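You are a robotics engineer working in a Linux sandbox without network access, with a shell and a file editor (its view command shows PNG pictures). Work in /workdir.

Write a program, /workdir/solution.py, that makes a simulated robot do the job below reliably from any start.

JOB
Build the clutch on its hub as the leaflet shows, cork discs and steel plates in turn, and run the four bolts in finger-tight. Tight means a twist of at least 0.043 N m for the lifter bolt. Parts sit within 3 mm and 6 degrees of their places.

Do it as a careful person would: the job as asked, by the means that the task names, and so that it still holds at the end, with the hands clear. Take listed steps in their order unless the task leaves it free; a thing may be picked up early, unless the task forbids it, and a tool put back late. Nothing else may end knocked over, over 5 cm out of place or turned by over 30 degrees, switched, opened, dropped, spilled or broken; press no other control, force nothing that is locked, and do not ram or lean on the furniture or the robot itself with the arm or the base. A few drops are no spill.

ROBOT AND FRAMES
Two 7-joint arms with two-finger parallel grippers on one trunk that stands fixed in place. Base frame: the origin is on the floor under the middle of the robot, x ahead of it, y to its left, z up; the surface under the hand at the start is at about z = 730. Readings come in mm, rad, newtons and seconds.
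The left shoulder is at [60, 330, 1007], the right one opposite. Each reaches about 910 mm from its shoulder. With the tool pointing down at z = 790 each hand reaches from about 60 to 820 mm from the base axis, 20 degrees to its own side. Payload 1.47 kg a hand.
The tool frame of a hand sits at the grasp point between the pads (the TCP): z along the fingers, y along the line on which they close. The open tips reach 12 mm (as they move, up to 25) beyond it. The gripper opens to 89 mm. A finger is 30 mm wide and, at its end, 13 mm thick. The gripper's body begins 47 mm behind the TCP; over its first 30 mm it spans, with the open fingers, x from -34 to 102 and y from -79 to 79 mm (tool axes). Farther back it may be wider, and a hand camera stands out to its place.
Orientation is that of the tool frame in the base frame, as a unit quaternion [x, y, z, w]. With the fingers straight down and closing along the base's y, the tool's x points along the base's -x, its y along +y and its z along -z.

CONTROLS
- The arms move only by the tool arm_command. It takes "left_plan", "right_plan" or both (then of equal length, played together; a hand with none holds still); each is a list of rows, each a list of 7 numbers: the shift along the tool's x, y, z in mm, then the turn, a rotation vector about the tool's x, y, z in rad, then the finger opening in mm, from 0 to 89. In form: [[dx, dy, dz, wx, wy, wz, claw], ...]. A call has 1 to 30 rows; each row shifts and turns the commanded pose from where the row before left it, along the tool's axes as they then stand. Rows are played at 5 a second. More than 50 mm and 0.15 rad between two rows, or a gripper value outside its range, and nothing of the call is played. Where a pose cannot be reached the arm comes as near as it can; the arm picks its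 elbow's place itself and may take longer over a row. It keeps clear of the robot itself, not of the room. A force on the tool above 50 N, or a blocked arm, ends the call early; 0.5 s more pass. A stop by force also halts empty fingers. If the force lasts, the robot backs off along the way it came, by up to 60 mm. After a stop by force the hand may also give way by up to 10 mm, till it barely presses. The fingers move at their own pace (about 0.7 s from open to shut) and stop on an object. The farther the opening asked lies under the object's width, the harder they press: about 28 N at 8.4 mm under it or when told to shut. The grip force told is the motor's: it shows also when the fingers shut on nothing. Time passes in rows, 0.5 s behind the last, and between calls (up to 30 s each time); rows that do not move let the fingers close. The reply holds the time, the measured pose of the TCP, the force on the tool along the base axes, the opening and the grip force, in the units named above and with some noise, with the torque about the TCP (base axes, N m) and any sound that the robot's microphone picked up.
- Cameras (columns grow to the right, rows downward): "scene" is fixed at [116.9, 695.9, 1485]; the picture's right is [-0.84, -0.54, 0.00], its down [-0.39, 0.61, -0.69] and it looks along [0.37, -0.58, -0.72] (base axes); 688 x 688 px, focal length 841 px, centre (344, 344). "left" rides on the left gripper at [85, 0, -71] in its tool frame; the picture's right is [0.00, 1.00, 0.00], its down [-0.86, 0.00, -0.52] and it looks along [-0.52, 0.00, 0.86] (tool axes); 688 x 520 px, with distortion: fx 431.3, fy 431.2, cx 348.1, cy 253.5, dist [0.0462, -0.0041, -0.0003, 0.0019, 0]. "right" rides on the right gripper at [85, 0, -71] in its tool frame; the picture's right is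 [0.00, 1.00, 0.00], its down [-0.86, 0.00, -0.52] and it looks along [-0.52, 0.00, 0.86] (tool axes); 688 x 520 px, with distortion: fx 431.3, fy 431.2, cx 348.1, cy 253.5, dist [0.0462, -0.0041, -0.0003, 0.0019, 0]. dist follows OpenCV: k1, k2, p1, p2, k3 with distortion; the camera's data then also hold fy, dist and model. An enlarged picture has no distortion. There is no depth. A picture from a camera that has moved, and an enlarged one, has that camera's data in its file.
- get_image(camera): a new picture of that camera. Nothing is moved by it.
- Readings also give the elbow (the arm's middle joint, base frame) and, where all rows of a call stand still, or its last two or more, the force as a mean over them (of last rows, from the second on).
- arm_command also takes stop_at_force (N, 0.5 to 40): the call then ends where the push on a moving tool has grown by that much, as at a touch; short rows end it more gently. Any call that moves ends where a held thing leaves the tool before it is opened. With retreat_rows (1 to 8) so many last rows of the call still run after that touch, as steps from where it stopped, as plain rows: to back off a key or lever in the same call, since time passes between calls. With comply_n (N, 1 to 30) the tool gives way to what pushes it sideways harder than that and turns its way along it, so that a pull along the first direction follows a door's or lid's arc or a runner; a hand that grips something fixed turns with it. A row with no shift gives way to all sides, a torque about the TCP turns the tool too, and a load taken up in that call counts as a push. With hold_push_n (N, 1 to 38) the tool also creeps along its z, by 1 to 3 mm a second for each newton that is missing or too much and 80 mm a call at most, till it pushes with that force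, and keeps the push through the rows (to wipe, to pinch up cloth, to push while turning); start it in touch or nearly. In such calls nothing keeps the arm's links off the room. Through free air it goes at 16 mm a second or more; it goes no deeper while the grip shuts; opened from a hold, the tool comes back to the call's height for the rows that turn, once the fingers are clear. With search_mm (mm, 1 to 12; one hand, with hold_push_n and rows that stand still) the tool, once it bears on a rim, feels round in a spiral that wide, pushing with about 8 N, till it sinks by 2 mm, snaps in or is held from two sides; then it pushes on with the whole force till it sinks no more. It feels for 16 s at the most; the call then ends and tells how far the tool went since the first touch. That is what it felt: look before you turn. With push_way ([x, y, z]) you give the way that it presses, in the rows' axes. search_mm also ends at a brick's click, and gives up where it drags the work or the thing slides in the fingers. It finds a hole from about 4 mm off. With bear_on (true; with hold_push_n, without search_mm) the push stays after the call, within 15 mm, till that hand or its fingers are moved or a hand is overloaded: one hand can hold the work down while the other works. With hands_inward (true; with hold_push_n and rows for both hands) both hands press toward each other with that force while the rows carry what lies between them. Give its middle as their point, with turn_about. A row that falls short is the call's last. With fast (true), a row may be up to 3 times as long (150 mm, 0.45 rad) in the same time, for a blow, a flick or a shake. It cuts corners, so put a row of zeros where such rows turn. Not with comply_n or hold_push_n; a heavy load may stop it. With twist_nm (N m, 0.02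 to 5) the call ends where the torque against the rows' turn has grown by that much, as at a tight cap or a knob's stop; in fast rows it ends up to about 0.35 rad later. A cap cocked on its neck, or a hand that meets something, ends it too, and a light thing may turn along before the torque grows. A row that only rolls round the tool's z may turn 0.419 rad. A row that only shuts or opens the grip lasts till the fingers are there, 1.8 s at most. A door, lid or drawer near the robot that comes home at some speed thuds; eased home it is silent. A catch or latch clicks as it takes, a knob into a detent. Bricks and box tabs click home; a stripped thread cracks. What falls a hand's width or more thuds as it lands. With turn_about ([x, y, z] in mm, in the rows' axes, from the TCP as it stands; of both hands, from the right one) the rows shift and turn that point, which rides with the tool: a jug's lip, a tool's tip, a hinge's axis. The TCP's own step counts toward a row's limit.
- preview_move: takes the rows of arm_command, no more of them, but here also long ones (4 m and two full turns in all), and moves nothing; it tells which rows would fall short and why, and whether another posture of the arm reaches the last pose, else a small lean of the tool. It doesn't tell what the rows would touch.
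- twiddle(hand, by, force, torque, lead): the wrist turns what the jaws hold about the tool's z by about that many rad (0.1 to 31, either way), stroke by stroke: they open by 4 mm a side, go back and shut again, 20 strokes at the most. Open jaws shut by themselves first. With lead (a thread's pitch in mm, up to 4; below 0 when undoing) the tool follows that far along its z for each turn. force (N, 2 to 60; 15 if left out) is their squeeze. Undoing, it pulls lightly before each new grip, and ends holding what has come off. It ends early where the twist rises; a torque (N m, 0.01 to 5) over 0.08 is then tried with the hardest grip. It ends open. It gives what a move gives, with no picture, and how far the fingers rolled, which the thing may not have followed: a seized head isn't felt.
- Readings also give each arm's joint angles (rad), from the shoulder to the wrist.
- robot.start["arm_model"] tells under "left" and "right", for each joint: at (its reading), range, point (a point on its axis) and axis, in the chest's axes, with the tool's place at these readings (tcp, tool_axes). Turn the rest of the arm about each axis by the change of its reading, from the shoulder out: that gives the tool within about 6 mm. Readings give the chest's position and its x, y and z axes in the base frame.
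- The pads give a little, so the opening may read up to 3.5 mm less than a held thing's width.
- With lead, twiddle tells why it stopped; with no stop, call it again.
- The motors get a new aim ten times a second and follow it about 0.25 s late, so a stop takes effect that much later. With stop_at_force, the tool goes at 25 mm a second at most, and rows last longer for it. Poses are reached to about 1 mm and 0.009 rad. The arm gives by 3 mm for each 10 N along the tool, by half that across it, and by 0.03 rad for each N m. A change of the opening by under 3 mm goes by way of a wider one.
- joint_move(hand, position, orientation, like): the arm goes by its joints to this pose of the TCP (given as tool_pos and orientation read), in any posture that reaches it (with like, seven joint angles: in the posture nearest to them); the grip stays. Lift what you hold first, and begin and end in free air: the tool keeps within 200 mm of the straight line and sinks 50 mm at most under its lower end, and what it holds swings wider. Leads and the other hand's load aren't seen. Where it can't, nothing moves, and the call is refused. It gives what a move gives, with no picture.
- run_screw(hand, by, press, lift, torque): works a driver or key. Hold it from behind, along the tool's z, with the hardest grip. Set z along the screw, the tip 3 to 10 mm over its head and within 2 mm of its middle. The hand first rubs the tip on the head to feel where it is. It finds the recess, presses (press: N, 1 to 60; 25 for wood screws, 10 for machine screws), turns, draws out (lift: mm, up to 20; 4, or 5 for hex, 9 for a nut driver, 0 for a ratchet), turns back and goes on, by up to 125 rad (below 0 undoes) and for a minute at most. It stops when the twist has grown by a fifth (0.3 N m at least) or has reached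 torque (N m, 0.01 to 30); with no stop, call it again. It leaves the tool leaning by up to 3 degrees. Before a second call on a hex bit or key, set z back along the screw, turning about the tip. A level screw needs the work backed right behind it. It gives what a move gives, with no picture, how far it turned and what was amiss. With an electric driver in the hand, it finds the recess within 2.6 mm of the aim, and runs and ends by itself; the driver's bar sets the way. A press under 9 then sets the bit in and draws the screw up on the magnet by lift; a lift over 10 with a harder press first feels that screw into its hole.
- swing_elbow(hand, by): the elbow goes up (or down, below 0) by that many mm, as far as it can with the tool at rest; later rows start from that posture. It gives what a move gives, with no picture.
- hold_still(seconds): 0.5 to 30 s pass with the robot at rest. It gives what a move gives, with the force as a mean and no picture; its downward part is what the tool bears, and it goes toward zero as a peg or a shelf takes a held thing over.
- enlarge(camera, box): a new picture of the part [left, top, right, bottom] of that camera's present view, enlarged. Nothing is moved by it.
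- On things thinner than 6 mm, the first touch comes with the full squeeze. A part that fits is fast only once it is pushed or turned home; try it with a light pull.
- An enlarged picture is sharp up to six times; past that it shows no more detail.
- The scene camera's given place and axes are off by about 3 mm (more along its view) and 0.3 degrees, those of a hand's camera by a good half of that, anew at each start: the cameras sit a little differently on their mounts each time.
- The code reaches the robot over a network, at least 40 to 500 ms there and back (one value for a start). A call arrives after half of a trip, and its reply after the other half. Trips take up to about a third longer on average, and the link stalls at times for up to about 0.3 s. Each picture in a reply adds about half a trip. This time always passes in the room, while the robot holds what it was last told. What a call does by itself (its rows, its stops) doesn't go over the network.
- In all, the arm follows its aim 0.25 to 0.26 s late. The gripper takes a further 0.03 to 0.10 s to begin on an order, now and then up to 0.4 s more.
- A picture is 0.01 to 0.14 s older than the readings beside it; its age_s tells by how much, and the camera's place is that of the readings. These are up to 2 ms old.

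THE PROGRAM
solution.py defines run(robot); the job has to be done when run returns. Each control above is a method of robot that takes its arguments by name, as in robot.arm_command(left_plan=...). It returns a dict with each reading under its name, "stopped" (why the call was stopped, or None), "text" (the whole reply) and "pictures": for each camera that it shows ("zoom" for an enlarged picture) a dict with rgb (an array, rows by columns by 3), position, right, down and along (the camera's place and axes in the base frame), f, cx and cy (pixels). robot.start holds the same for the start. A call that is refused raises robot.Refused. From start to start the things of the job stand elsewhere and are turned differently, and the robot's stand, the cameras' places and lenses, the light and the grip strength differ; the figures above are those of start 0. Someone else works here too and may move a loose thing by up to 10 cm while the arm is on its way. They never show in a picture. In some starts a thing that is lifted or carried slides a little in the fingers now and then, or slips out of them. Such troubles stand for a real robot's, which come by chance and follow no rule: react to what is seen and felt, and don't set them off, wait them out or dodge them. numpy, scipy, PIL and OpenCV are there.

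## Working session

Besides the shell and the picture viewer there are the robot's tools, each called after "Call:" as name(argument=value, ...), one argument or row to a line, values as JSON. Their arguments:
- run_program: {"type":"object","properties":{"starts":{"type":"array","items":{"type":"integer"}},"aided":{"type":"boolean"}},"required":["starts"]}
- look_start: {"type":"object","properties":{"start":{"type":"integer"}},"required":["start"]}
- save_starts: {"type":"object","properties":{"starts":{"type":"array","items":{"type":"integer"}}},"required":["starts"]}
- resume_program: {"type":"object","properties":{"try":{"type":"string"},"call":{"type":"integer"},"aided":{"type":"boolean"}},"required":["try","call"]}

Start 0 reads:
t: 0.0
left_tool_pos: [403.4, 228.3, 1055.3]
left_orientation: [0.001, 1.0, 0.0, 0.0]
left_force: [-0.3, 0.4, 0.5]
left_torque: [-0.01, -0.03, 0.01]
left_opening: 89.0
left_finger_force: 0.1
left_joint angles: [0.483, -0.417, -0.155, 2.187, -0.065, 1.368, -2.789]
left_elbow: [0.0, 369.4, 1294.7]
right_tool_pos: [433.8, -159.7, 1013.9]
right_orientation: [0.0, 1.0, 0.0, 0.0]
right_force: [-0.2, 0.8, 0.7]
right_torque: [0.0, -0.01, 0.02]
right_opening: 88.7
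right_finger_force: 0.1
right_joint angles: [0.942, -0.251, -0.468, 2.136, -0.119, 1.234, -2.613]
right_elbow: [63.6, -364.6, 1305.6]
chest position: [1.0, 0.2, 1007.4]
chest axes: [[1.0, 0.0, 0.0], [0.0, 1.0, 0.0], [0.0, 0.0, 1.0]]
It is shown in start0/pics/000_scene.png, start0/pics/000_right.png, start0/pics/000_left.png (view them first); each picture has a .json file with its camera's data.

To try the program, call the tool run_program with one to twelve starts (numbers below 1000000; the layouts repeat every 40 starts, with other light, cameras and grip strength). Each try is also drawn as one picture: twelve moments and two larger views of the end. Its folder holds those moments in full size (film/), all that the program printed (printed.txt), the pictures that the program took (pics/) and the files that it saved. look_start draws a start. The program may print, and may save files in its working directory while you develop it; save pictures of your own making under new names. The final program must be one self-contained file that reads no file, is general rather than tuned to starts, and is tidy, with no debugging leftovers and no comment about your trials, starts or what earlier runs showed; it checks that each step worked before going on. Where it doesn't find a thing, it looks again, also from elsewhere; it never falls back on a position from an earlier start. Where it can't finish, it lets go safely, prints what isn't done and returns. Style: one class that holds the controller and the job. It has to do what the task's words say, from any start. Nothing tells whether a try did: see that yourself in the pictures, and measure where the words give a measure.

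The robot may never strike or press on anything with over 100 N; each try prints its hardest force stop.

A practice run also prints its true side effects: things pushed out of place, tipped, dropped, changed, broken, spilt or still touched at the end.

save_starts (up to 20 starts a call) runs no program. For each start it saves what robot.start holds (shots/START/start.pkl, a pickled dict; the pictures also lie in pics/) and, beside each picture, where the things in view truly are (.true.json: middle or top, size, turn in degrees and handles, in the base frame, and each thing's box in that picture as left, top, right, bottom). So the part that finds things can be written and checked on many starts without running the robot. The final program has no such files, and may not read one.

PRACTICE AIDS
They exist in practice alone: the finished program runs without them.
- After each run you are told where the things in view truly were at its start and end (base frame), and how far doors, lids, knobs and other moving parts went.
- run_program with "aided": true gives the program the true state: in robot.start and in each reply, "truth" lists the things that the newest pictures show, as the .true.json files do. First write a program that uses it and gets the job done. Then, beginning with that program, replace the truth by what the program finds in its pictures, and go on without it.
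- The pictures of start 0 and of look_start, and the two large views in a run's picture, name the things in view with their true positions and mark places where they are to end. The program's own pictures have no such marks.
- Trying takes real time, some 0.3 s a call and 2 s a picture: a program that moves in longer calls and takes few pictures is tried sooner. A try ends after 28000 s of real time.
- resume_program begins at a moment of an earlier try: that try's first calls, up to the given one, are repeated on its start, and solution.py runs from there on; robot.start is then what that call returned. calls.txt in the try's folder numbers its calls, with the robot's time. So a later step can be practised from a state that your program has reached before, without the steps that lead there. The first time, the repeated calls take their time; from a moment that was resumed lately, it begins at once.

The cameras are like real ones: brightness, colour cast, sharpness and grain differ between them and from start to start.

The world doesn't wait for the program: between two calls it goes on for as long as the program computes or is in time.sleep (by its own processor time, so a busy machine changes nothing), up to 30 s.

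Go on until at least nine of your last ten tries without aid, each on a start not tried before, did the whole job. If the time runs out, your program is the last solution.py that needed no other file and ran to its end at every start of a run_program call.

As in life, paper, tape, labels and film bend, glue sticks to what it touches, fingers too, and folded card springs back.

```bash
cd /workdir && ls -laR . | head -60 && nproc && free -g && python3 -c "import numpy, scipy, cv2, PIL; print(numpy.__version__, scipy.__version__, cv2.__version__, PIL.__version__)"
```

```text
.:
total 16
drwxr-xr-x  4 agent agent 4096 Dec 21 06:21 .
drwxr-xr-x 22 root  root  4096 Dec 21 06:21 ..
drwxr-xr-x  2 agent agent 4096 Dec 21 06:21 pics
drwxr-xr-x  3 agent agent 4096 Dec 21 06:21 start0

./pics:
total 8
drwxr-xr-x 2 agent agent 4096 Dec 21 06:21 .
drwxr-xr-x 4 agent agent 4096 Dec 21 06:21 ..

./start0:
total 12
drwxr-xr-x 3 agent agent 4096 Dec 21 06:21 .
drwxr-xr-x 4 agent agent 4096 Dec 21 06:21 ..
drwxr-xr-x 2 agent agent 4096 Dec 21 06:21 pics

./start0/pics:
total 1668
drwxr-xr-x 2 agent agent   4096 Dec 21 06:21 .
drwxr-xr-x 3 agent agent   4096 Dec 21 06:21 ..
-rw-r--r-- 1 agent agent    271 Jan  1  1970 000_left.json
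-rw-r--r-- 1 agent agent 482563 Jan  1  1970 000_left.png
-rw-r--r-- 1 agent agent    273 Jan  1  1970 000_right.json
-rw-r--r-- 1 agent agent 467626 Jan  1  1970 000_right.png
-rw-r--r-- 1 agent agent    197 Jan  1  1970 000_scene.json
-rw-r--r-- 1 agent agent 732178 Jan  1  1970 000_scene.png
2
               total        used        free      shared  buff/cache   available
Mem:               3           0           3           0           0           3
Swap:              0           0           0
2.3.5 1.16.1 4.12.0 12.3.0
```

View /workdir/start0/pics/000_scene.png

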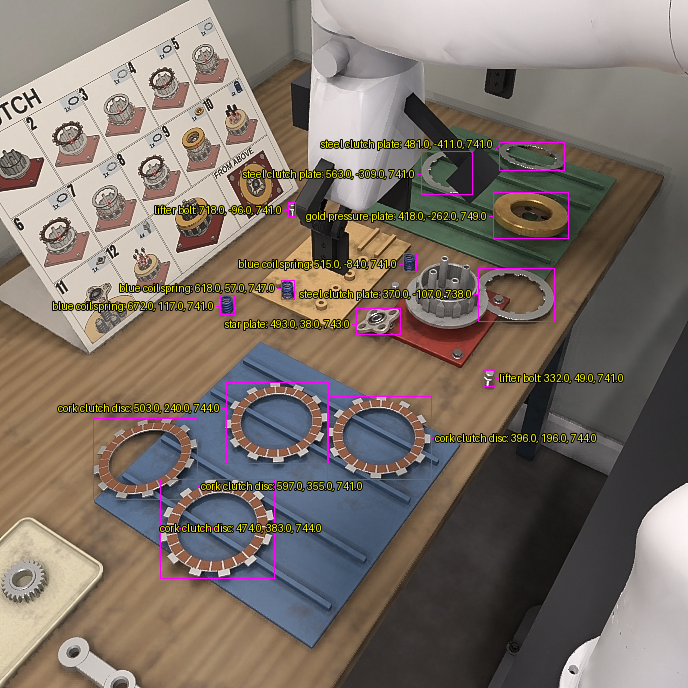

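View /workdir/start0/pics/000_right.png

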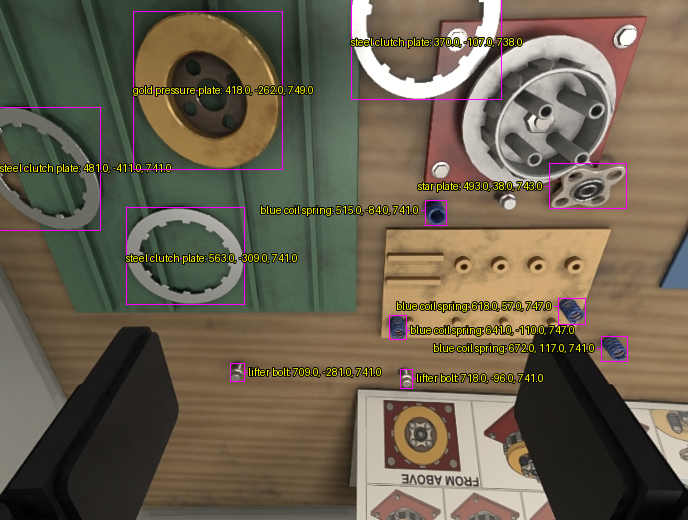

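View /workdir/start0/pics/000_left.png

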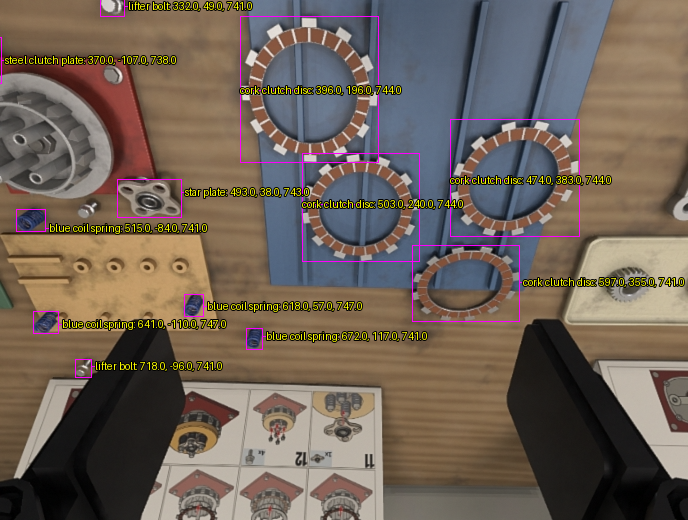

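Call:
save_starts(
  starts=[0,1,2,3,4,5,6,7,8,9,10,11,12,13,14,15,16,17,18,19],
)

```text
shots/0: start.pkl, pics/000_scene.true.json, pics/000_right.true.json, pics/000_left.true.json
shots/1: start.pkl, pics/000_scene.true.json, pics/000_right.true.json, pics/000_left.true.json
shots/2: start.pkl, pics/000_scene.true.json, pics/000_right.true.json, pics/000_left.true.json
shots/3: start.pkl, pics/000_scene.true.json, pics/000_right.true.json, pics/000_left.true.json
shots/4: start.pkl, pics/000_scene.true.json, pics/000_right.true.json, pics/000_left.true.json
shots/5: start.pkl, pics/000_scene.true.json, pics/000_right.true.json, pics/000_left.true.json
shots/6: start.pkl, pics/000_scene.true.json, pics/000_right.true.json, pics/000_left.true.json
shots/7: start.pkl, pics/000_scene.true.json, pics/000_right.true.json, pics/000_left.true.json
shots/8: start.pkl, pics/000_scene.true.json, pics/000_right.true.json, pics/000_left.true.json
shots/9: start.pkl, pics/000_scene.true.json, pics/000_right.true.json, pics/000_left.true.json
shots/10: start.pkl, pics/000_scene.true.json, pics/000_right.true.json, pics/000_left.true.json
shots/11: start.pkl, pics/000_scene.true.json, pics/000_right.true.json, pics/000_left.true.json
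shots/12: start.pkl, pics/000_scene.true.json, pics/000_right.true.json, pics/000_left.true.json
shots/13: start.pkl, pics/000_scene.true.json, pics/000_right.true.json, pics/000_left.true.json
shots/14: start.pkl, pics/000_scene.true.json, pics/000_right.true.json, pics/000_left.true.json
shots/15: start.pkl, pics/000_scene.true.json, pics/000_right.true.json, pics/000_left.true.json
shots/16: start.pkl, pics/000_scene.true.json, pics/000_right.true.json, pics/000_left.true.json
shots/17: start.pkl, pics/000_scene.true.json, pics/000_right.true.json, pics/000_left.true.json
shots/18: start.pkl, pics/000_scene.true.json, pics/000_right.true.json, pics/000_left.true.json
shots/19: start.pkl, pics/000_scene.true.json, pics/000_right.true.json, pics/000_left.true.json
```

```bash
cd /workdir && cat start0/pics/*.json; ls -R shots | head -40
```

```text
{"position": [316.4, 226.9, 1125.2], "right": [0.0001, 1.0, -0.0007], "down": [0.8566, 0.0003, 0.516], "along": [0.516, -0.0007, -0.8566], "f": 431.3, "cx": 348.1, "cy": 253.5, "fy": 431.2, "dist": [0.0462, -0.0041, -0.0003, 0.0019, 0], "model": "radial", "age_s": 0.018}{"position": [349.9, -161.1, 1087.2], "right": [0.001, 1.0, 0.0003], "down": [0.8566, -0.0009, 0.5161], "along": [0.5161, -0.0003, -0.8566], "f": 431.3, "cx": 348.1, "cy": 253.5, "fy": 431.2, "dist": [0.0462, -0.0041, -0.0003, 0.0019, 0], "model": "radial", "age_s": 0.021}{"position": [116.9, 695.9, 1485.0], "right": [-0.8425, -0.5388, 0.0], "down": [-0.3885, 0.6075, -0.6929], "along": [0.3733, -0.5837, -0.7211], "f": 840.9, "cx": 344.0, "cy": 344.0, "age_s": 0.042}shots:
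0
1
10
11
12
13
14
15
16
17
18
19
2
3
4
5
6
7
8
9

shots/0:
pics
start.pkl

shots/0/pics:
000_left.json
000_left.png
000_left.true.json
000_right.json
000_right.png
000_right.true.json
000_scene.json
000_scene.png
000_scene.true.json

shots/1:
pics
start.pkl
```

Call:
save_starts(
  starts=[20,21,22,23,24,25,26,27,28,29,30,31,32,33,34,35,36,37,38,39],
)

```text
shots/20: start.pkl, pics/000_scene.true.json, pics/000_right.true.json, pics/000_left.true.json
shots/21: start.pkl, pics/000_scene.true.json, pics/000_right.true.json, pics/000_left.true.json
shots/22: start.pkl, pics/000_scene.true.json, pics/000_right.true.json, pics/000_left.true.json
shots/23: start.pkl, pics/000_scene.true.json, pics/000_right.true.json, pics/000_left.true.json
shots/24: start.pkl, pics/000_scene.true.json, pics/000_right.true.json, pics/000_left.true.json
shots/25: start.pkl, pics/000_scene.true.json, pics/000_right.true.json, pics/000_left.true.json
shots/26: start.pkl, pics/000_scene.true.json, pics/000_right.true.json, pics/000_left.true.json
shots/27: start.pkl, pics/000_scene.true.json, pics/000_right.true.json, pics/000_left.true.json
shots/28: start.pkl, pics/000_scene.true.json, pics/000_right.true.json, pics/000_left.true.json
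shots/29: start.pkl, pics/000_scene.true.json, pics/000_right.true.json, pics/000_left.true.json
shots/30: start.pkl, pics/000_scene.true.json, pics/000_right.true.json, pics/000_left.true.json
shots/31: start.pkl, pics/000_scene.true.json, pics/000_right.true.json, pics/000_left.true.json
shots/32: start.pkl, pics/000_scene.true.json, pics/000_right.true.json, pics/000_left.true.json
shots/33: start.pkl, pics/000_scene.true.json, pics/000_right.true.json, pics/000_left.true.json
shots/34: start.pkl, pics/000_scene.true.json, pics/000_right.true.json, pics/000_left.true.json
shots/35: start.pkl, pics/000_scene.true.json, pics/000_right.true.json, pics/000_left.true.json
shots/36: start.pkl, pics/000_scene.true.json, pics/000_right.true.json, pics/000_left.true.json
shots/37: start.pkl, pics/000_scene.true.json, pics/000_right.true.json, pics/000_left.true.json
shots/38: start.pkl, pics/000_scene.true.json, pics/000_right.true.json, pics/000_left.true.json
shots/39: start.pkl, pics/000_scene.true.json, pics/000_right.true.json, pics/000_left.true.json
```

```bash
cd /workdir && cat shots/0/pics/000_scene.true.json; echo; python3 -c "
import pickle
d=pickle.load(open('shots/0/start.pkl','rb'))
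for k,v in d.items():
    if k=='pictures': print(k,{a:list(b.keys()) for a,b in v.items()})
    else: print(k,v)
"
```

```text
{"time_s": 0.0, "things": [{"name": "cork clutch disc", "centre": [474.0, 383.0, 744.0], "size": [114.0, 114.0, 3.0], "yaw": 106.0, "tilt": 0, "foot_top_z": [743.0, 746.0], "box": [160, 479, 274, 578]}, {"name": "steel clutch plate", "centre": [481.0, -411.0, 741.0], "size": [102.0, 102.0, 2.0], "yaw": -176.0, "tilt": 12, "foot_top_z": [729.0, 753.0], "box": [499, 142, 564, 170]}, {"name": "cork clutch disc", "centre": [396.0, 196.0, 744.0], "size": [114.0, 114.0, 3.0], "yaw": 178.0, "tilt": 0, "foot_top_z": [743.0, 746.0], "box": [327, 396, 431, 479]}, {"name": "steel clutch plate", "centre": [370.0, -107.0, 738.0], "size": [102.0, 102.0, 2.0], "yaw": -40.0, "tilt": 2, "foot_top_z": [735.0, 740.0], "box": [478, 268, 554, 321]}, {"name": "cork clutch disc", "centre": [597.0, 355.0, 741.0], "size": [114.0, 114.0, 3.0], "yaw": -44.0, "tilt": 9, "foot_top_z": [726.0, 755.0], "box": [93, 418, 197, 499]}, {"name": "steel clutch plate", "centre": [563.0, -309.0, 741.0], "size": [102.0, 102.0, 2.0], "yaw": -100.0, "tilt": 6, "foot_top_z": [734.0, 749.0], "box": [421, 151, 472, 194]}, {"name": "cork clutch disc", "centre": [503.0, 240.0, 744.0], "size": [114.0, 114.0, 3.0], "yaw": -172.0, "tilt": 0, "foot_top_z": [743.0, 746.0], "box": [226, 382, 328, 463]}, {"name": "gold pressure plate", "centre": [418.0, -262.0, 749.0], "size": [106.0, 106.0, 13.0], "yaw": 74.0, "tilt": 8, "foot_top_z": [733.0, 764.0], "box": [493, 192, 568, 238]}, {"name": "blue coil spring", "centre": [515.0, -84.0, 741.0], "size": [16.0, 16.0, 22.0], "yaw": -16.0, "tilt": 0, "foot_top_z": [730.0, 752.0], "box": [403, 253, 416, 271]}, {"name": "blue coil spring", "centre": [641.0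, -110.0, 747.0], "size": [16.0, 16.0, 22.0], "yaw": 123.0, "tilt": 0, "foot_top_z": [736.0, 758.0]}, {"name": "blue coil spring", "centre": [672.0, 117.0, 741.0], "size": [16.0, 16.0, 22.0], "yaw": -106.0, "tilt": 0, "foot_top_z": [730.0, 752.0], "box": [220, 295, 234, 314]}, {"name": "blue coil spring", "centre": [618.0, 57.0, 747.0], "size": [16.0, 16.0, 22.0], "yaw": -165.0, "tilt": 0, "foot_top_z": [736.0, 758.0], "box": [281, 280, 294, 299]}, {"name": "star plate", "centre": [493.0, 38.0, 743.0], "size": [47.0, 47.0, 8.0], "yaw": 93.0, "tilt": 24, "foot_top_z": [730.0, 756.0], "box": [356, 308, 400, 334]}, {"name": "lifter bolt", "centre": [718.0, -96.0, 741.0], "size": [14.0, 14.0, 21.0], "yaw": 109.0, "tilt": 0, "foot_top_z": [730.0, 751.0], "box": [288, 202, 295, 216]}, {"name": "lifter bolt", "centre": [332.0, 49.0, 741.0], "size": [14.0, 14.0, 21.0], "yaw": 38.0, "tilt": 0, "foot_top_z": [730.0, 751.0], "box": [483, 370, 495, 386]}, {"name": "lifter bolt", "centre": [709.0, -281.0, 741.0], "size": [14.0, 14.0, 21.0], "yaw": 83.0, "tilt": 0, "foot_top_z": [730.0, 751.0]}]}
stopped None
text t: 0.0
left_tool_pos: [403.4, 228.3, 1055.3]
left_orientation: [0.001, 1.0, 0.0, 0.0]
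left_force: [-0.3, 0.4, 0.5]
left_torque: [-0.01, -0.03, 0.01]
left_opening: 89.0
left_finger_force: 0.1
left_joint angles: [0.483, -0.417, -0.155, 2.187, -0.065, 1.368, -2.789]
left_elbow: [0.0, 369.4, 1294.7]
right_tool_pos: [433.8, -159.7, 1013.9]
right_orientation: [0.0, 1.0, 0.0, 0.0]
right_force: [-0.2, 0.8, 0.7]
right_torque: [0.0, -0.01, 0.02]
right_opening: 88.7
right_finger_force: 0.1
right_joint angles: [0.942, -0.251, -0.468, 2.136, -0.119, 1.234, -2.613]
right_elbow: [63.6, -364.6, 1305.6]
chest position: [1.0, 0.2, 1007.4]
chest axes: [[1.0, 0.0, 0.0], [0.0, 1.0, 0.0], [0.0, 0.0, 1.0]]
t 0.0
left_tool_pos [403.4, 228.3, 1055.3]
left_orientation [0.001, 1.0, 0.0, 0.0]
left_force [-0.3, 0.4, 0.5]
left_torque [-0.01, -0.03, 0.01]
left_opening 89.0
left_finger_force 0.1
left_joint angles [0.483, -0.417, -0.155, 2.187, -0.065, 1.368, -2.789]
left_elbow [0.0, 369.4, 1294.7]
right_tool_pos [433.8, -159.7, 1013.9]
right_orientation [0.0, 1.0, 0.0, 0.0]
right_force [-0.2, 0.8, 0.7]
right_torque [0.0, -0.01, 0.02]
right_opening 88.7
right_finger_force 0.1
right_joint angles [0.942, -0.251, -0.468, 2.136, -0.119, 1.234, -2.613]
right_elbow [63.6, -364.6, 1305.6]
chest position [1.0, 0.2, 1007.4]
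chest axes [[1.0, 0.0, 0.0], [0.0, 1.0, 0.0], [0.0, 0.0, 1.0]]
pictures {'scene': ['position', 'right', 'down', 'along', 'f', 'cx', 'cy', 'age_s', 'rgb'], 'right': ['position', 'right', 'down', 'along', 'f', 'cx', 'cy', 'fy', 'dist', 'model', 'age_s', 'rgb'], 'left': ['position', 'right', 'down', 'along', 'f', 'cx', 'cy', 'fy', 'dist', 'model', 'age_s', 'rgb']}
```

```bash
cd /workdir && mkdir -p dev view && cat > dev/mont.py <<'E'
import sys, cv2, numpy as np
def mont(files, cols, out, w=None):
    ims=[cv2.imread(f) if isinstance(f,str) else f for f in files]
    if w: ims=[cv2.resize(i,(w,int(i.shape[0]*w/i.shape[1])),interpolation=cv2.INTER_AREA) for i in ims]
    H=max(i.shape[0] for i in ims); W=max(i.shape[1] for i in ims)
    rows=(len(ims)+cols-1)//cols
    M=np.zeros((rows*H,cols*W,3),np.uint8)
    for k,i in enumerate(ims):
        M[k//cols*H:k//cols*H+i.shape[0],k%cols*W:k%cols*W+i.shape[1]]=i
    cv2.imwrite(out,M)
if __name__=='__main__':
    mont(sys.argv[4:],int(sys.argv[2]),sys.argv[1],int(sys.argv[3]) or None)
E
python3 dev/mont.py view/m1.png 3 0 shots/{1,2,3,4,5,6}/pics/000_scene.png
python3 - <<'E'
import json,glob,collections,pickle
for s in range(40):
    T={}
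    for c in ['scene','left','right']:
        for t in json.load(open(f'/workdir/shots/{s}/pics/000_{c}.true.json'))['things']:
            T[(t['name'],tuple(t['centre']))]=t
    print(s, dict(collections.Counter(k[0] for k in T)))
d=pickle.load(open('/workdir/shots/0/start.pkl','rb'));print(d.keys())
E
```

```text
0 {'cork clutch disc': 4, 'steel clutch plate': 3, 'gold pressure plate': 1, 'blue coil spring': 4, 'star plate': 1, 'lifter bolt': 3}
1 {'cork clutch disc': 4, 'steel clutch plate': 3, 'gold pressure plate': 1, 'blue coil spring': 4, 'star plate': 1, 'lifter bolt': 3}
2 {'cork clutch disc': 4, 'steel clutch plate': 3, 'gold pressure plate': 1, 'blue coil spring': 4, 'star plate': 1, 'lifter bolt': 3}
3 {'cork clutch disc': 4, 'steel clutch plate': 3, 'gold pressure plate': 1, 'blue coil spring': 4, 'star plate': 1, 'lifter bolt': 3}
4 {'cork clutch disc': 4, 'steel clutch plate': 3, 'gold pressure plate': 1, 'blue coil spring': 4, 'star plate': 1, 'lifter bolt': 3}
5 {'cork clutch disc': 4, 'steel clutch plate': 3, 'gold pressure plate': 1, 'blue coil spring': 4, 'star plate': 1, 'lifter bolt': 3}
6 {'cork clutch disc': 4, 'steel clutch plate': 3, 'gold pressure plate': 1, 'blue coil spring': 3, 'star plate': 1, 'lifter bolt': 3, 'ribbed drain board': 1}
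7 {'cork clutch disc': 4, 'steel clutch plate': 3, 'gold pressure plate': 1, 'blue coil spring': 4, 'star plate': 1, 'lifter bolt': 3}
8 {'cork clutch disc': 4, 'steel clutch plate': 3, 'gold pressure plate': 1, 'blue coil spring': 4, 'star plate': 1, 'lifter bolt': 3}
9 {'cork clutch disc': 4, 'steel clutch plate': 3, 'gold pressure plate': 1, 'blue coil spring': 4, 'star plate': 1, 'lifter bolt': 3}
10 {'cork clutch disc': 4, 'steel clutch plate': 3, 'gold pressure plate': 1, 'blue coil spring': 4, 'star plate': 1, 'lifter bolt': 3}
11 {'cork clutch disc': 4, 'steel clutch plate': 3, 'gold pressure plate': 1, 'blue coil spring': 4, 'star plate': 1, 'lifter bolt': 1, 'ribbed drain board': 2}
12 {'cork clutch disc': 4, 'steel clutch plate': 3, 'gold pressure plate': 1, 'blue coil spring': 4, 'star plate': 1, 'lifter bolt': 3}
13 {'cork clutch disc': 4, 'steel clutch plate': 3, 'gold pressure plate': 1, 'blue coil spring': 4, 'star plate': 1, 'lifter bolt': 3}
14 {'cork clutch disc': 4, 'steel clutch plate': 3, 'gold pressure plate': 1, 'blue coil spring': 4, 'star plate': 1, 'lifter bolt': 3}
15 {'cork clutch disc': 4, 'steel clutch plate': 3, 'gold pressure plate': 1, 'blue coil spring': 4, 'star plate': 1, 'lifter bolt': 3}
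16 {'cork clutch disc': 4, 'steel clutch plate': 3, 'gold pressure plate': 1, 'blue coil spring': 4, 'star plate': 1, 'lifter bolt': 3}
17 {'cork clutch disc': 4, 'steel clutch plate': 2, 'gold pressure plate': 1, 'blue coil spring': 4, 'star plate': 1, 'lifter bolt': 4}
18 {'cork clutch disc': 4, 'steel clutch plate': 3, 'gold pressure plate': 1, 'blue coil spring': 4, 'star plate': 1, 'lifter bolt': 3}
19 {'cork clutch disc': 4, 'steel clutch plate': 3, 'gold pressure plate': 1, 'blue coil spring': 3, 'star plate': 1, 'lifter bolt': 4}
20 {'cork clutch disc': 4, 'steel clutch plate': 3, 'gold pressure plate': 1, 'blue coil spring': 4, 'star plate': 1, 'lifter bolt': 3}
21 {'cork clutch disc': 4, 'steel clutch plate': 3, 'gold pressure plate': 1, 'blue coil spring': 4, 'star plate': 1, 'lifter bolt': 3}
22 {'cork clutch disc': 4, 'steel clutch plate': 3, 'gold pressure plate': 1, 'blue coil spring': 4, 'star plate': 1, 'lifter bolt': 3}
23 {'cork clutch disc': 4, 'steel clutch plate': 3, 'gold pressure plate': 1, 'blue coil spring': 4, 'star plate': 1, 'lifter bolt': 3}
24 {'cork clutch disc': 4, 'steel clutch plate': 3, 'gold pressure plate': 1, 'blue coil spring': 4, 'star plate': 1, 'lifter bolt': 3}
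25 {'cork clutch disc': 4, 'steel clutch plate': 3, 'gold pressure plate': 1, 'blue coil spring': 4, 'star plate': 1, 'lifter bolt': 3}
26 {'cork clutch disc': 4, 'steel clutch plate': 3, 'gold pressure plate': 1, 'blue coil spring': 4, 'star plate': 1, 'lifter bolt': 3}
27 {'cork clutch disc': 4, 'steel clutch plate': 3, 'gold pressure plate': 1, 'blue coil spring': 3, 'star plate': 1, 'lifter bolt': 4}
28 {'cork clutch disc': 4, 'steel clutch plate': 3, 'gold pressure plate': 1, 'blue coil spring': 4, 'star plate': 1, 'lifter bolt': 3}
29 {'cork clutch disc': 4, 'steel clutch plate': 3, 'gold pressure plate': 1, 'blue coil spring': 4, 'star plate': 1, 'lifter bolt': 3}
30 {'cork clutch disc': 4, 'steel clutch plate': 3, 'gold pressure plate': 1, 'blue coil spring': 4, 'star plate': 1, 'lifter bolt': 3}
31 {'cork clutch disc': 4, 'steel clutch plate': 3, 'gold pressure plate': 1, 'blue coil spring': 4, 'star plate': 1, 'lifter bolt': 3}
32 {'cork clutch disc': 4, 'steel clutch plate': 3, 'gold pressure plate': 1, 'blue coil spring': 3, 'star plate': 1, 'lifter bolt': 4}
33 {'cork clutch disc': 4, 'steel clutch plate': 3, 'gold pressure plate': 1, 'blue coil spring': 2, 'star plate': 1, 'lifter bolt': 4, 'ribbed drain board': 1}
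34 {'cork clutch disc': 4, 'steel clutch plate': 3, 'gold pressure plate': 1, 'blue coil spring': 3, 'star plate': 1, 'lifter bolt': 4}
35 {'cork clutch disc': 4, 'steel clutch plate': 3, 'gold pressure plate': 1, 'blue coil spring': 4, 'star plate': 1, 'lifter bolt': 3}
36 {'cork clutch disc': 4, 'steel clutch plate': 3, 'gold pressure plate': 1, 'blue coil spring': 4, 'star plate': 1, 'lifter bolt': 3}
37 {'cork clutch disc': 4, 'steel clutch plate': 3, 'gold pressure plate': 1, 'blue coil spring': 4, 'star plate': 1, 'lifter bolt': 3}
38 {'cork clutch disc': 4, 'steel clutch plate': 3, 'gold pressure plate': 1, 'blue coil spring': 4, 'star plate': 1, 'lifter bolt': 3}
39 {'cork clutch disc': 4, 'steel clutch plate': 3, 'gold pressure plate': 1, 'blue coil spring': 3, 'star plate': 1, 'lifter bolt': 4}
dict_keys(['stopped', 'text', 't', 'left_tool_pos', 'left_orientation', 'left_force', 'left_torque', 'left_opening', 'left_finger_force', 'left_joint angles', 'left_elbow', 'right_tool_pos', 'right_orientation', 'right_force', 'right_torque', 'right_opening', 'right_finger_force', 'right_joint angles', 'right_elbow', 'chest position', 'chest axes', 'pictures'])
```

View /workdir/view/m1.png

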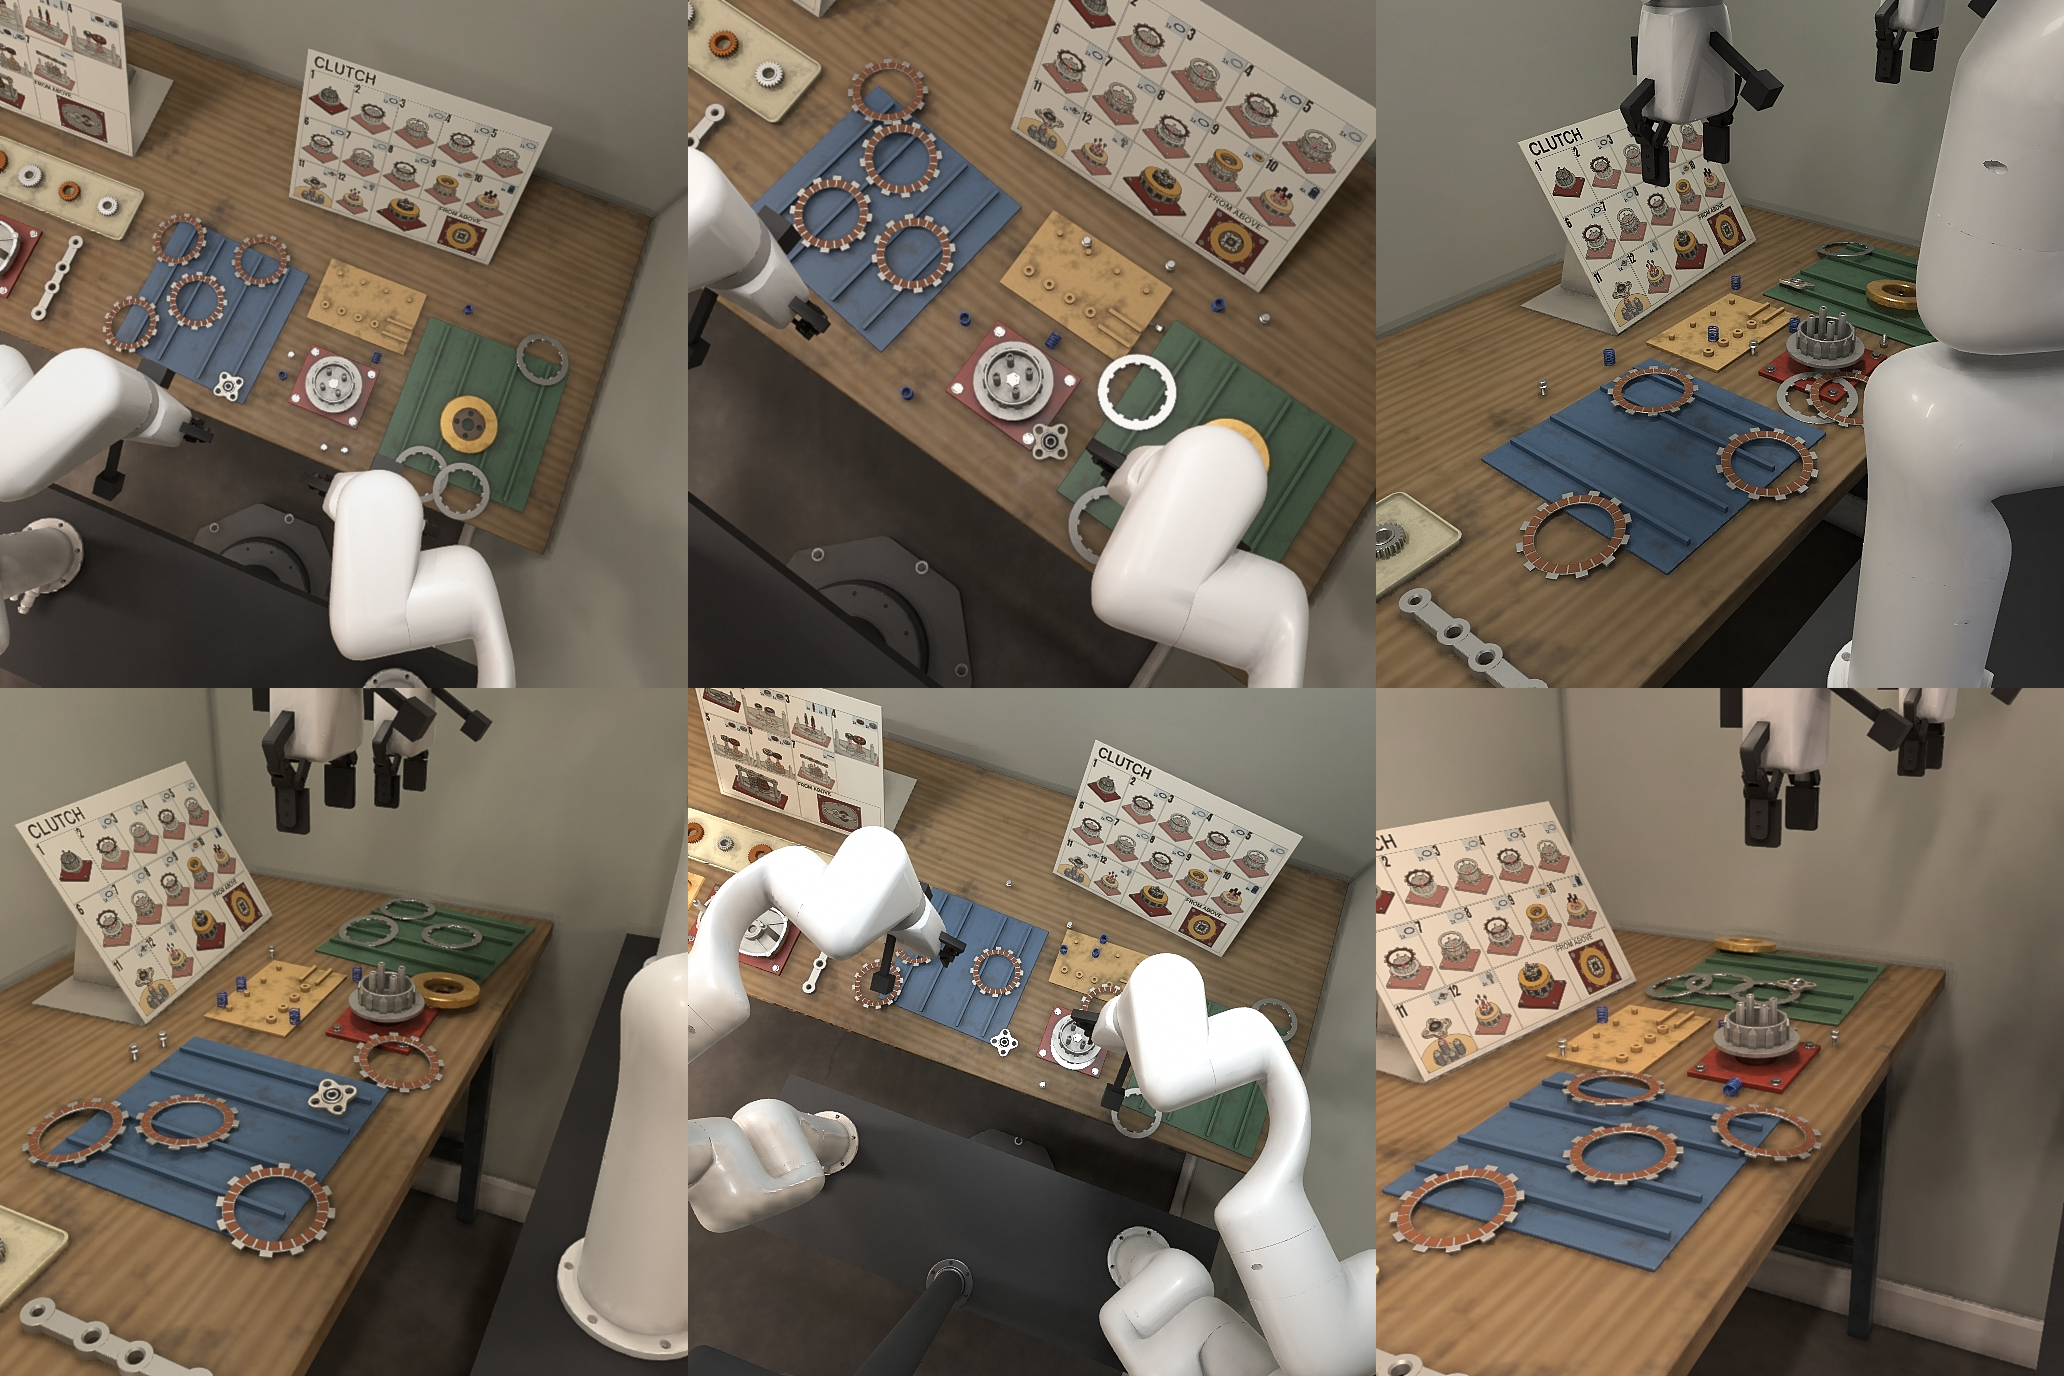

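```bash
cd /workdir && cat > dev/truth.py <<'E'
import json
def truth(s):
    T={}
    for c in ['scene','left','right']:
        for t in json.load(open(f'/workdir/shots/{s}/pics/000_{c}.true.json'))['things']:
            T[(t['name'],tuple(t['centre']))]=t
    return list(T.values())
E
python3 - <<'E'
import sys; sys.path.insert(0,'/workdir/dev')
from truth import truth
import pickle
for nm in ['cork','steel','gold','star','blue coil','lifter','ribbed']:
    print(nm)
    for s in range(40):
        L=[t for t in truth(s) if t['name'].startswith(nm)]
        if L: print(s,' '.join('(%d,%d,%d|t%d)'%(*t['centre'],t['tilt']) for t in L), end='\n' if nm not in('gold','star') else ' ; ')
    print()
E
```

```text
cork
0 (474,383,744|t0) (396,196,744|t0) (597,355,741|t9) (503,240,744|t0)
1 (495,381,741|t10) (684,368,742|t10) (584,283,743|t7) (706,202,741|t6)
2 (577,321,744|t0) (598,193,744|t0) (775,375,739|t8) (700,293,744|t7)
3 (406,358,738|t7) (316,153,741|t6) (309,-21,739|t8) (512,123,744|t0)
4 (384,368,741|t7) (371,77,741|t10) (640,357,741|t8) (539,291,743|t6)
5 (404,369,738|t7) (514,-113,745|t5) (522,321,743|t12) (515,136,744|t0)
6 (554,251,744|t0) (448,148,740|t9) (643,384,739|t8) (638,129,743|t6)
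7 (451,362,739|t8) (494,-188,742|t3) (548,189,743|t7) (411,-9,737|t5)
8 (553,146,744|t0) (375,208,744|t0) (512,266,741|t10) (558,-3,745|t0)
9 (434,156,744|t0) (526,-100,744|t0) (514,403,735|t4) (436,302,744|t0)
10 (412,331,739|t8) (328,69,741|t6) (531,346,735|t4) (485,187,744|t0)
11 (388,379,739|t8) (388,125,744|t0) (689,218,731|t0) (465,263,742|t6)
12 (403,189,741|t9) (417,47,741|t9) (525,171,744|t0) (606,37,744|t0)
13 (520,150,744|t0) (426,-1,742|t3) (515,281,741|t9) (628,188,739|t8)
14 (457,270,744|t0) (502,127,744|t0) (624,275,742|t11) (624,45,740|t7)
15 (450,309,744|t0) (453,124,742|t11) (614,332,742|t7) (631,186,741|t9)
16 (394,383,741|t10) (329,193,744|t0) (499,338,742|t6) (470,136,744|t7)
17 (342,261,744|t0) (300,147,741|t9) (467,258,744|t0) (522,114,744|t0)
18 (308,35,740|t9) (342,305,744|t0) (401,185,743|t7) (534,291,744|t0)
19 (517,337,738|t7) (414,78,739|t8) (652,298,741|t6) (614,139,744|t0)
20 (270,249,741|t10) (308,54,744|t12) (448,284,741|t9) (509,79,744|t9)
21 (462,275,739|t8) (541,164,744|t0) (670,362,743|t12) (709,196,742|t7)
22 (348,194,744|t0) (453,127,744|t0) (458,343,739|t8) (681,254,731|t0)
23 (648,359,739|t8) (387,313,744|t0) (516,410,735|t4) (554,255,744|t0)
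24 (429,387,743|t12) (442,164,743|t12) (555,359,744|t0) (566,236,744|t0)
25 (518,257,743|t12) (481,107,740|t6) (662,48,744|t0) (455,-157,739|t8)
26 (314,351,744|t0) (336,202,744|t0) (467,388,740|t9) (450,212,744|t0)
27 (515,310,739|t8) (590,152,744|t0) (677,236,744|t0) (728,359,735|t4)
28 (548,321,744|t0) (504,164,744|t0) (664,373,740|t9) (668,115,742|t5)
29 (273,380,740|t9) (380,215,743|t7) (390,411,735|t4) (523,307,741|t9)
30 (402,310,744|t0) (368,171,744|t0) (506,237,744|t0) (515,113,745|t1)
31 (392,260,742|t11) (376,100,741|t6) (609,291,739|t8) (622,79,742|t9)
32 (528,332,735|t4) (449,-86,739|t8) (652,229,744|t0) (488,88,743|t8)
33 (362,288,739|t8) (292,187,741|t5) (487,291,739|t8) (527,99,741|t7)
34 (401,400,739|t8) (383,43,737|t6) (390,287,739|t8) (590,233,744|t0)
35 (492,209,743|t7) (483,49,737|t6) (742,375,739|t8) (647,219,744|t0)
36 (431,5,738|t7) (324,348,741|t10) (414,257,743|t7) (495,165,744|t0)
37 (282,169,744|t0) (415,106,741|t6) (483,380,740|t8) (523,186,741|t8)
38 (299,403,735|t4) (318,148,744|t0) (444,355,744|t12) (462,176,744|t0)
39 (424,307,744|t0) (452,140,744|t0) (521,357,739|t7) (536,52,745|t1)

steel
0 (481,-411,741|t12) (370,-107,738|t2) (563,-309,741|t6)
1 (439,-312,739|t9) (727,-372,740|t10) (439,-233,739|t10)
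2 (450,-231,740|t11) (460,-377,741|t8) (616,-164,741|t6)
3 (344,1,737|t7) (555,-438,741|t8) (376,-467,740|t11)
4 (567,-282,744|t9) (543,-406,744|t0) (431,-322,744|t0)
5 (614,-454,738|t8) (328,-239,738|t10) (419,-75,742|t3)
6 (602,-234,744|t0) (679,-243,745|t1) (735,-219,742|t9)
7 (404,-199,738|t8) (508,-165,744|t1) (628,-375,743|t8)
8 (293,-39,738|t8) (340,-320,744|t0) (533,-547,738|t8)
9 (393,-123,740|t5) (456,-203,744|t0) (585,-410,741|t12)
10 (303,-203,743|t10) (343,-241,740|t6) (331,-184,742|t6)
11 (291,-238,738|t8) (551,-428,744|t0) (310,-348,738|t8)
12 (636,-570,744|t0) (398,-197,740|t4) (396,-433,738|t8)
13 (609,-304,742|t7) (586,-536,738|t9) (590,-202,745|t1)
14 (373,-418,741|t6) (352,-327,741|t9) (429,-241,741|t3)
15 (482,104,740|t11) (613,-345,738|t8) (616,-263,738|t8)
16 (313,-359,745|t3) (285,-117,741|t5) (277,-402,739|t7)
17 (356,-303,744|t0) (342,-173,740|t5)
18 (335,-365,740|t6) (477,-462,744|t0) (502,-401,745|t1)
19 (435,13,742|t8) (412,-437,741|t7) (669,-238,738|t8)
20 (261,-503,738|t9) (320,-395,744|t0) (262,-450,744|t4)
21 (694,-297,739|t9) (531,-347,744|t0) (662,-274,745|t6)
22 (406,-289,744|t0) (411,-270,747|t0) (417,-294,745|t0)
23 (408,-401,740|t6) (416,-379,745|t2) (439,-256,743|t9)
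24 (415,-177,741|t11) (419,-187,741|t12) (352,-382,743|t9)
25 (437,-502,738|t9) (452,-510,742|t9) (515,-437,744|t0)
26 (290,-95,736|t6) (294,-414,741|t11) (415,-320,742|t7)
27 (509,-308,741|t9) (515,-318,739|t9) (520,-318,741|t9)
28 (705,-227,744|t0) (527,-309,744|t0) (731,47,744|t9)
29 (288,-390,741|t6) (338,-179,742|t12) (275,-421,740|t6)
30 (301,-53,739|t9) (359,-325,743|t7) (502,-305,741|t6)
31 (621,-358,738|t8) (535,-501,744|t5) (623,-467,740|t10)
32 (437,-480,745|t1) (432,-416,744|t0) (634,30,741|t5)
33 (481,-364,741|t6) (262,-344,742|t7) (405,-307,744|t0)
34 (433,-179,744|t2) (630,-208,743|t8) (428,-401,740|t6)
35 (464,-436,738|t8) (537,-138,741|t3) (455,36,739|t6)
36 (410,104,742|t9) (307,-461,740|t8) (364,-273,744|t0)
37 (336,-121,741|t5) (308,-121,740|t5) (311,-407,742|t12)
38 (491,-355,741|t9) (464,-215,744|t0) (474,-159,745|t1)
39 (365,-462,744|t9) (352,-463,741|t9) (319,-235,738|t8)

gold
0 (418,-262,749|t8) ; 1 (556,-282,749|t0) ; 2 (609,-308,747|t6) ; 3 (384,-310,749|t8) ; 4 (380,-123,746|t5) ; 5 (500,-281,749|t0) ; 6 (723,-446,745|t11) ; 7 (408,-326,747|t6) ; 8 (370,-484,749|t0) ; 9 (413,-247,751|t2) ; 10 (409,-450,749|t12) ; 11 (416,-282,749|t0) ; 12 (432,-257,750|t7) ; 13 (481,-379,747|t6) ; 14 (530,-389,749|t0) ; 15 (424,-305,747|t6) ; 16 (465,-323,748|t8) ; 17 (444,-229,748|t12) ; 18 (328,-281,749|t0) ; 19 (661,-385,749|t0) ; 20 (286,-466,752|t4) ; 21 (529,-186,747|t12) ; 22 (477,-481,744|t9) ; 23 (590,-318,749|t0) ; 24 (564,-435,745|t9) ; 25 (752,-209,750|t1) ; 26 (238,-226,749|t0) ; 27 (776,-336,748|t12) ; 28 (746,-408,747|t12) ; 29 (320,-291,749|t0) ; 30 (324,-126,748|t7) ; 31 (445,-297,749|t9) ; 32 (601,-369,749|t0) ; 33 (470,-526,746|t10) ; 34 (431,-238,750|t2) ; 35 (533,-372,751|t2) ; 36 (443,-488,745|t10) ; 37 (558,-392,744|t8) ; 38 (293,-286,749|t0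) ; 39 (454,-288,749|t0) ; 
star
0 (493,38,743|t24) ; 1 (454,157,747|t0) ; 2 (495,-108,739|t11) ; 3 (539,-254,746|t17) ; 4 (412,184,744|t13) ; 5 (376,67,738|t8) ; 6 (569,-277,748|t4) ; 7 (575,-470,742|t12) ; 8 (430,9,739|t0) ; 9 (553,-445,739|t10) ; 10 (284,-270,741|t14) ; 11 (593,-239,741|t17) ; 12 (505,11,747|t0) ; 13 (657,-434,737|t6) ; 14 (481,-146,742|t0) ; 15 (337,-42,734|t0) ; 16 (300,-162,744|t8) ; 17 (583,190,738|t10) ; 18 (495,-443,751|t1) ; 19 (434,-301,747|t0) ; 20 (433,-288,747|t19) ; 21 (425,-338,745|t23) ; 22 (589,25,740|t0) ; 23 (487,-335,745|t13) ; 24 (690,-20,747|t16) ; 25 (644,-318,739|t0) ; 26 (620,-270,734|t0) ; 27 (520,45,738|t8) ; 28 (579,-328,748|t4) ; 29 (409,119,742|t12) ; 30 (358,-397,748|t17) ; 31 (378,-431,746|t17) ; 32 (767,-267,734|t0) ; 33 (414,-334,747|t20) ; 34 (645,-356,743|t9) ; 35 (475,-230,744|t10) ; 36 (482,-220,739|t0) ; 37 (302,-259,746|t15) ; 38 (524,241,739|t0) ; 39 (598,197,739|t0) ; 
blue coil
0 (515,-84,741|t0) (641,-110,747|t0) (672,117,741|t0) (618,57,747|t0)
1 (611,-79,738|t90) (510,15,749|t0) (512,72,741|t0) (765,-208,741|t0)
2 (779,-188,741|t0) (564,80,741|t0) (438,82,741|t0) (609,-33,738|t90)
3 (468,-137,741|t0) (626,-205,741|t0) (619,93,741|t0) (539,-35,747|t0)
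4 (654,42,747|t0) (539,39,747|t0) (518,-125,741|t0) (655,-11,747|t0)
5 (611,16,747|t0) (663,-58,747|t0) (651,-206,741|t0) (627,-52,747|t0)
6 (602,-90,741|t0) (522,64,738|t90) (766,-54,747|t0)
7 (738,205,741|t0) (500,-28,749|t0) (501,41,741|t0) (558,4,741|t0)
8 (462,-130,738|t90) (627,-290,741|t0) (289,-233,741|t0) (607,-161,747|t0)
9 (507,14,738|t90) (447,11,749|t0) (408,14,749|t0) (703,28,741|t0)
10 (635,141,741|t0) (335,-86,749|t0) (393,-37,749|t0) (654,-438,741|t0)
11 (382,-38,749|t0) (429,-159,741|t0) (639,-109,741|t0) (627,81,741|t0)
12 (769,22,741|t0) (671,-114,747|t0) (750,-160,741|t0) (532,-274,741|t0)
13 (485,-216,741|t0) (676,-45,738|t90) (417,-160,749|t0) (535,-56,747|t0)
14 (327,-64,741|t0) (673,-320,741|t0) (518,-125,738|t90) (387,-84,749|t0)
15 (689,89,741|t0) (464,-136,741|t0) (334,37,741|t0) (679,-102,741|t0)
16 (619,230,741|t0) (444,-133,738|t90) (286,-11,749|t0) (229,0,741|t0)
17 (608,-154,747|t0) (664,178,741|t0) (375,-33,749|t0) (637,-207,741|t0)
18 (458,-12,741|t0) (448,-157,741|t0) (538,-98,747|t0) (629,97,741|t0)
19 (627,-132,747|t0) (690,-17,747|t0) (563,-132,738|t90)
20 (245,-228,741|t0) (528,-63,747|t0) (237,-90,741|t0) (408,-96,738|t90)
21 (650,-117,747|t0) (807,43,741|t0) (496,-44,749|t0) (798,-152,741|t0)
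22 (622,-223,741|t0) (450,-104,741|t0) (299,-157,741|t0) (646,-405,741|t0)
23 (694,-28,741|t0) (665,158,741|t0) (681,112,741|t0) (321,41,741|t0)
24 (397,-64,749|t0) (639,-237,741|t0) (648,-320,741|t0) (705,-206,741|t0)
25 (494,-25,741|t0) (561,-37,738|t90) (622,-96,741|t0) (605,-149,741|t0)
26 (402,60,738|t90) (445,76,738|t90) (424,-13,741|t0) (536,-63,747|t0)
27 (705,-8,747|t0) (584,-132,749|t0) (845,38,741|t0)
28 (427,64,741|t0) (483,60,741|t0) (615,-44,738|t90) (434,-139,741|t0)
29 (335,63,741|t0) (519,25,747|t0) (574,-220,741|t0) (544,69,747|t0)
30 (649,322,741|t0) (642,95,741|t0) (628,32,741|t0) (680,-312,741|t0)
31 (393,-192,749|t0) (471,-93,749|t0) (503,-34,741|t0) (399,-98,749|t0)
32 (657,-179,747|t0) (759,-11,747|t0) (504,-217,741|t0)
33 (235,-39,741|t0) (409,-150,738|t90)
34 (496,97,741|t0) (660,-73,747|t0) (401,-58,749|t0)
35 (800,-169,741|t0) (746,-14,747|t0) (649,-86,738|t90) (791,108,741|t0)
36 (569,-101,747|t0) (283,-45,741|t0) (625,212,741|t0) (618,138,741|t0)
37 (428,-99,741|t0) (534,-30,747|t0) (451,-35,747|t0) (237,55,741|t0)
38 (574,-205,741|t0) (421,33,741|t0) (575,156,741|t0) (282,-121,741|t0)
39 (331,27,741|t0) (276,69,741|t0) (280,-24,741|t0)

lifter
0 (718,-96,741|t0) (332,49,741|t0) (709,-281,741|t0)
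1 (418,-52,741|t0) (555,72,741|t0) (428,-89,741|t0)
2 (707,-135,736|t71) (799,-249,741|t0) (788,-104,741|t0)
3 (633,200,741|t0) (478,-48,741|t0) (342,-176,740|t180)
4 (679,-143,741|t0) (687,199,741|t0) (474,-129,741|t0)
5 (672,23,741|t0) (720,184,741|t0) (318,-39,741|t0)
6 (751,62,746|t0) (506,-85,749|t0) (460,-117,741|t0)
7 (544,45,741|t0) (753,-166,741|t0) (707,120,741|t0)
8 (562,-106,746|t0) (427,-48,741|t0) (442,-122,740|t34)
9 (686,244,741|t0) (376,-30,749|t0) (336,3,741|t0)
10 (566,-100,746|t0) (451,-171,741|t0) (477,13,741|t0)
11 (587,-20,746|t0)
12 (508,-135,749|t0) (573,-227,741|t0) (436,-73,741|t0)
13 (618,-53,746|t0) (561,-102,746|t0) (489,-160,749|t0)
14 (654,-190,746|t0) (583,-206,746|t0) (442,-44,741|t0)
15 (319,174,741|t0) (631,-33,746|t0) (649,5,746|t0)
16 (226,243,741|t0) (579,166,741|t0) (224,46,741|t0)
17 (281,-78,741|t0) (598,-51,746|t0) (309,-5,741|t0) (650,43,741|t0)
18 (635,211,741|t0) (424,39,741|t0) (633,-94,741|t0)
19 (740,134,741|t0) (712,-158,746|t0) (560,-71,741|t0) (721,-57,741|t0)
20 (367,-177,749|t0) (576,-157,741|t0) (408,-198,736|t71)
21 (641,-58,746|t0) (755,-85,746|t0) (436,-20,741|t0)
22 (328,8,741|t0) (448,-170,741|t0) (269,-110,741|t0)
23 (321,139,741|t0) (339,7,740|t180) (395,-86,749|t0)
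24 (489,23,749|t0) (530,65,741|t0) (335,-13,741|t0)
25 (588,-212,741|t0) (787,21,741|t0) (744,-50,746|t0)
26 (495,-135,737|t100) (591,-75,736|t71) (227,-3,741|t0)
27 (650,-43,741|t0) (474,-96,741|t0) (844,-58,741|t0) (472,-175,741|t0)
28 (781,141,741|t0) (487,-23,749|t0) (743,-90,746|t0)
29 (563,-177,741|t0) (235,-80,741|t0) (237,25,741|t0)
30 (287,71,741|t0) (459,-82,741|t0) (472,-115,741|t0)
31 (510,-188,741|t0) (681,-165,741|t0) (542,-30,746|t0)
32 (587,-73,749|t0) (420,-189,736|t71) (623,-234,741|t0) (777,129,741|t0)
33 (358,-221,741|t0) (323,-64,749|t0) (592,-150,741|t0) (378,-26,741|t0)
34 (676,-23,746|t0) (580,107,736|t71) (705,81,737|t100) (345,-64,741|t0)
35 (429,-90,741|t0) (843,260,741|t0) (589,72,741|t0)
36 (610,287,741|t0) (622,-255,741|t0) (287,6,741|t0)
37 (224,18,741|t0) (289,40,749|t0) (612,-218,741|t0)
38 (393,-51,741|t0) (286,-38,749|t0) (538,66,746|t0)
39 (389,8,736|t71) (432,-161,741|t0) (659,-133,741|t0) (384,-33,749|t0)

ribbed
6 (590,243,736|t0)
11 (425,236,736|t0) (448,-364,736|t0)
33 (390,143,736|t0)
```

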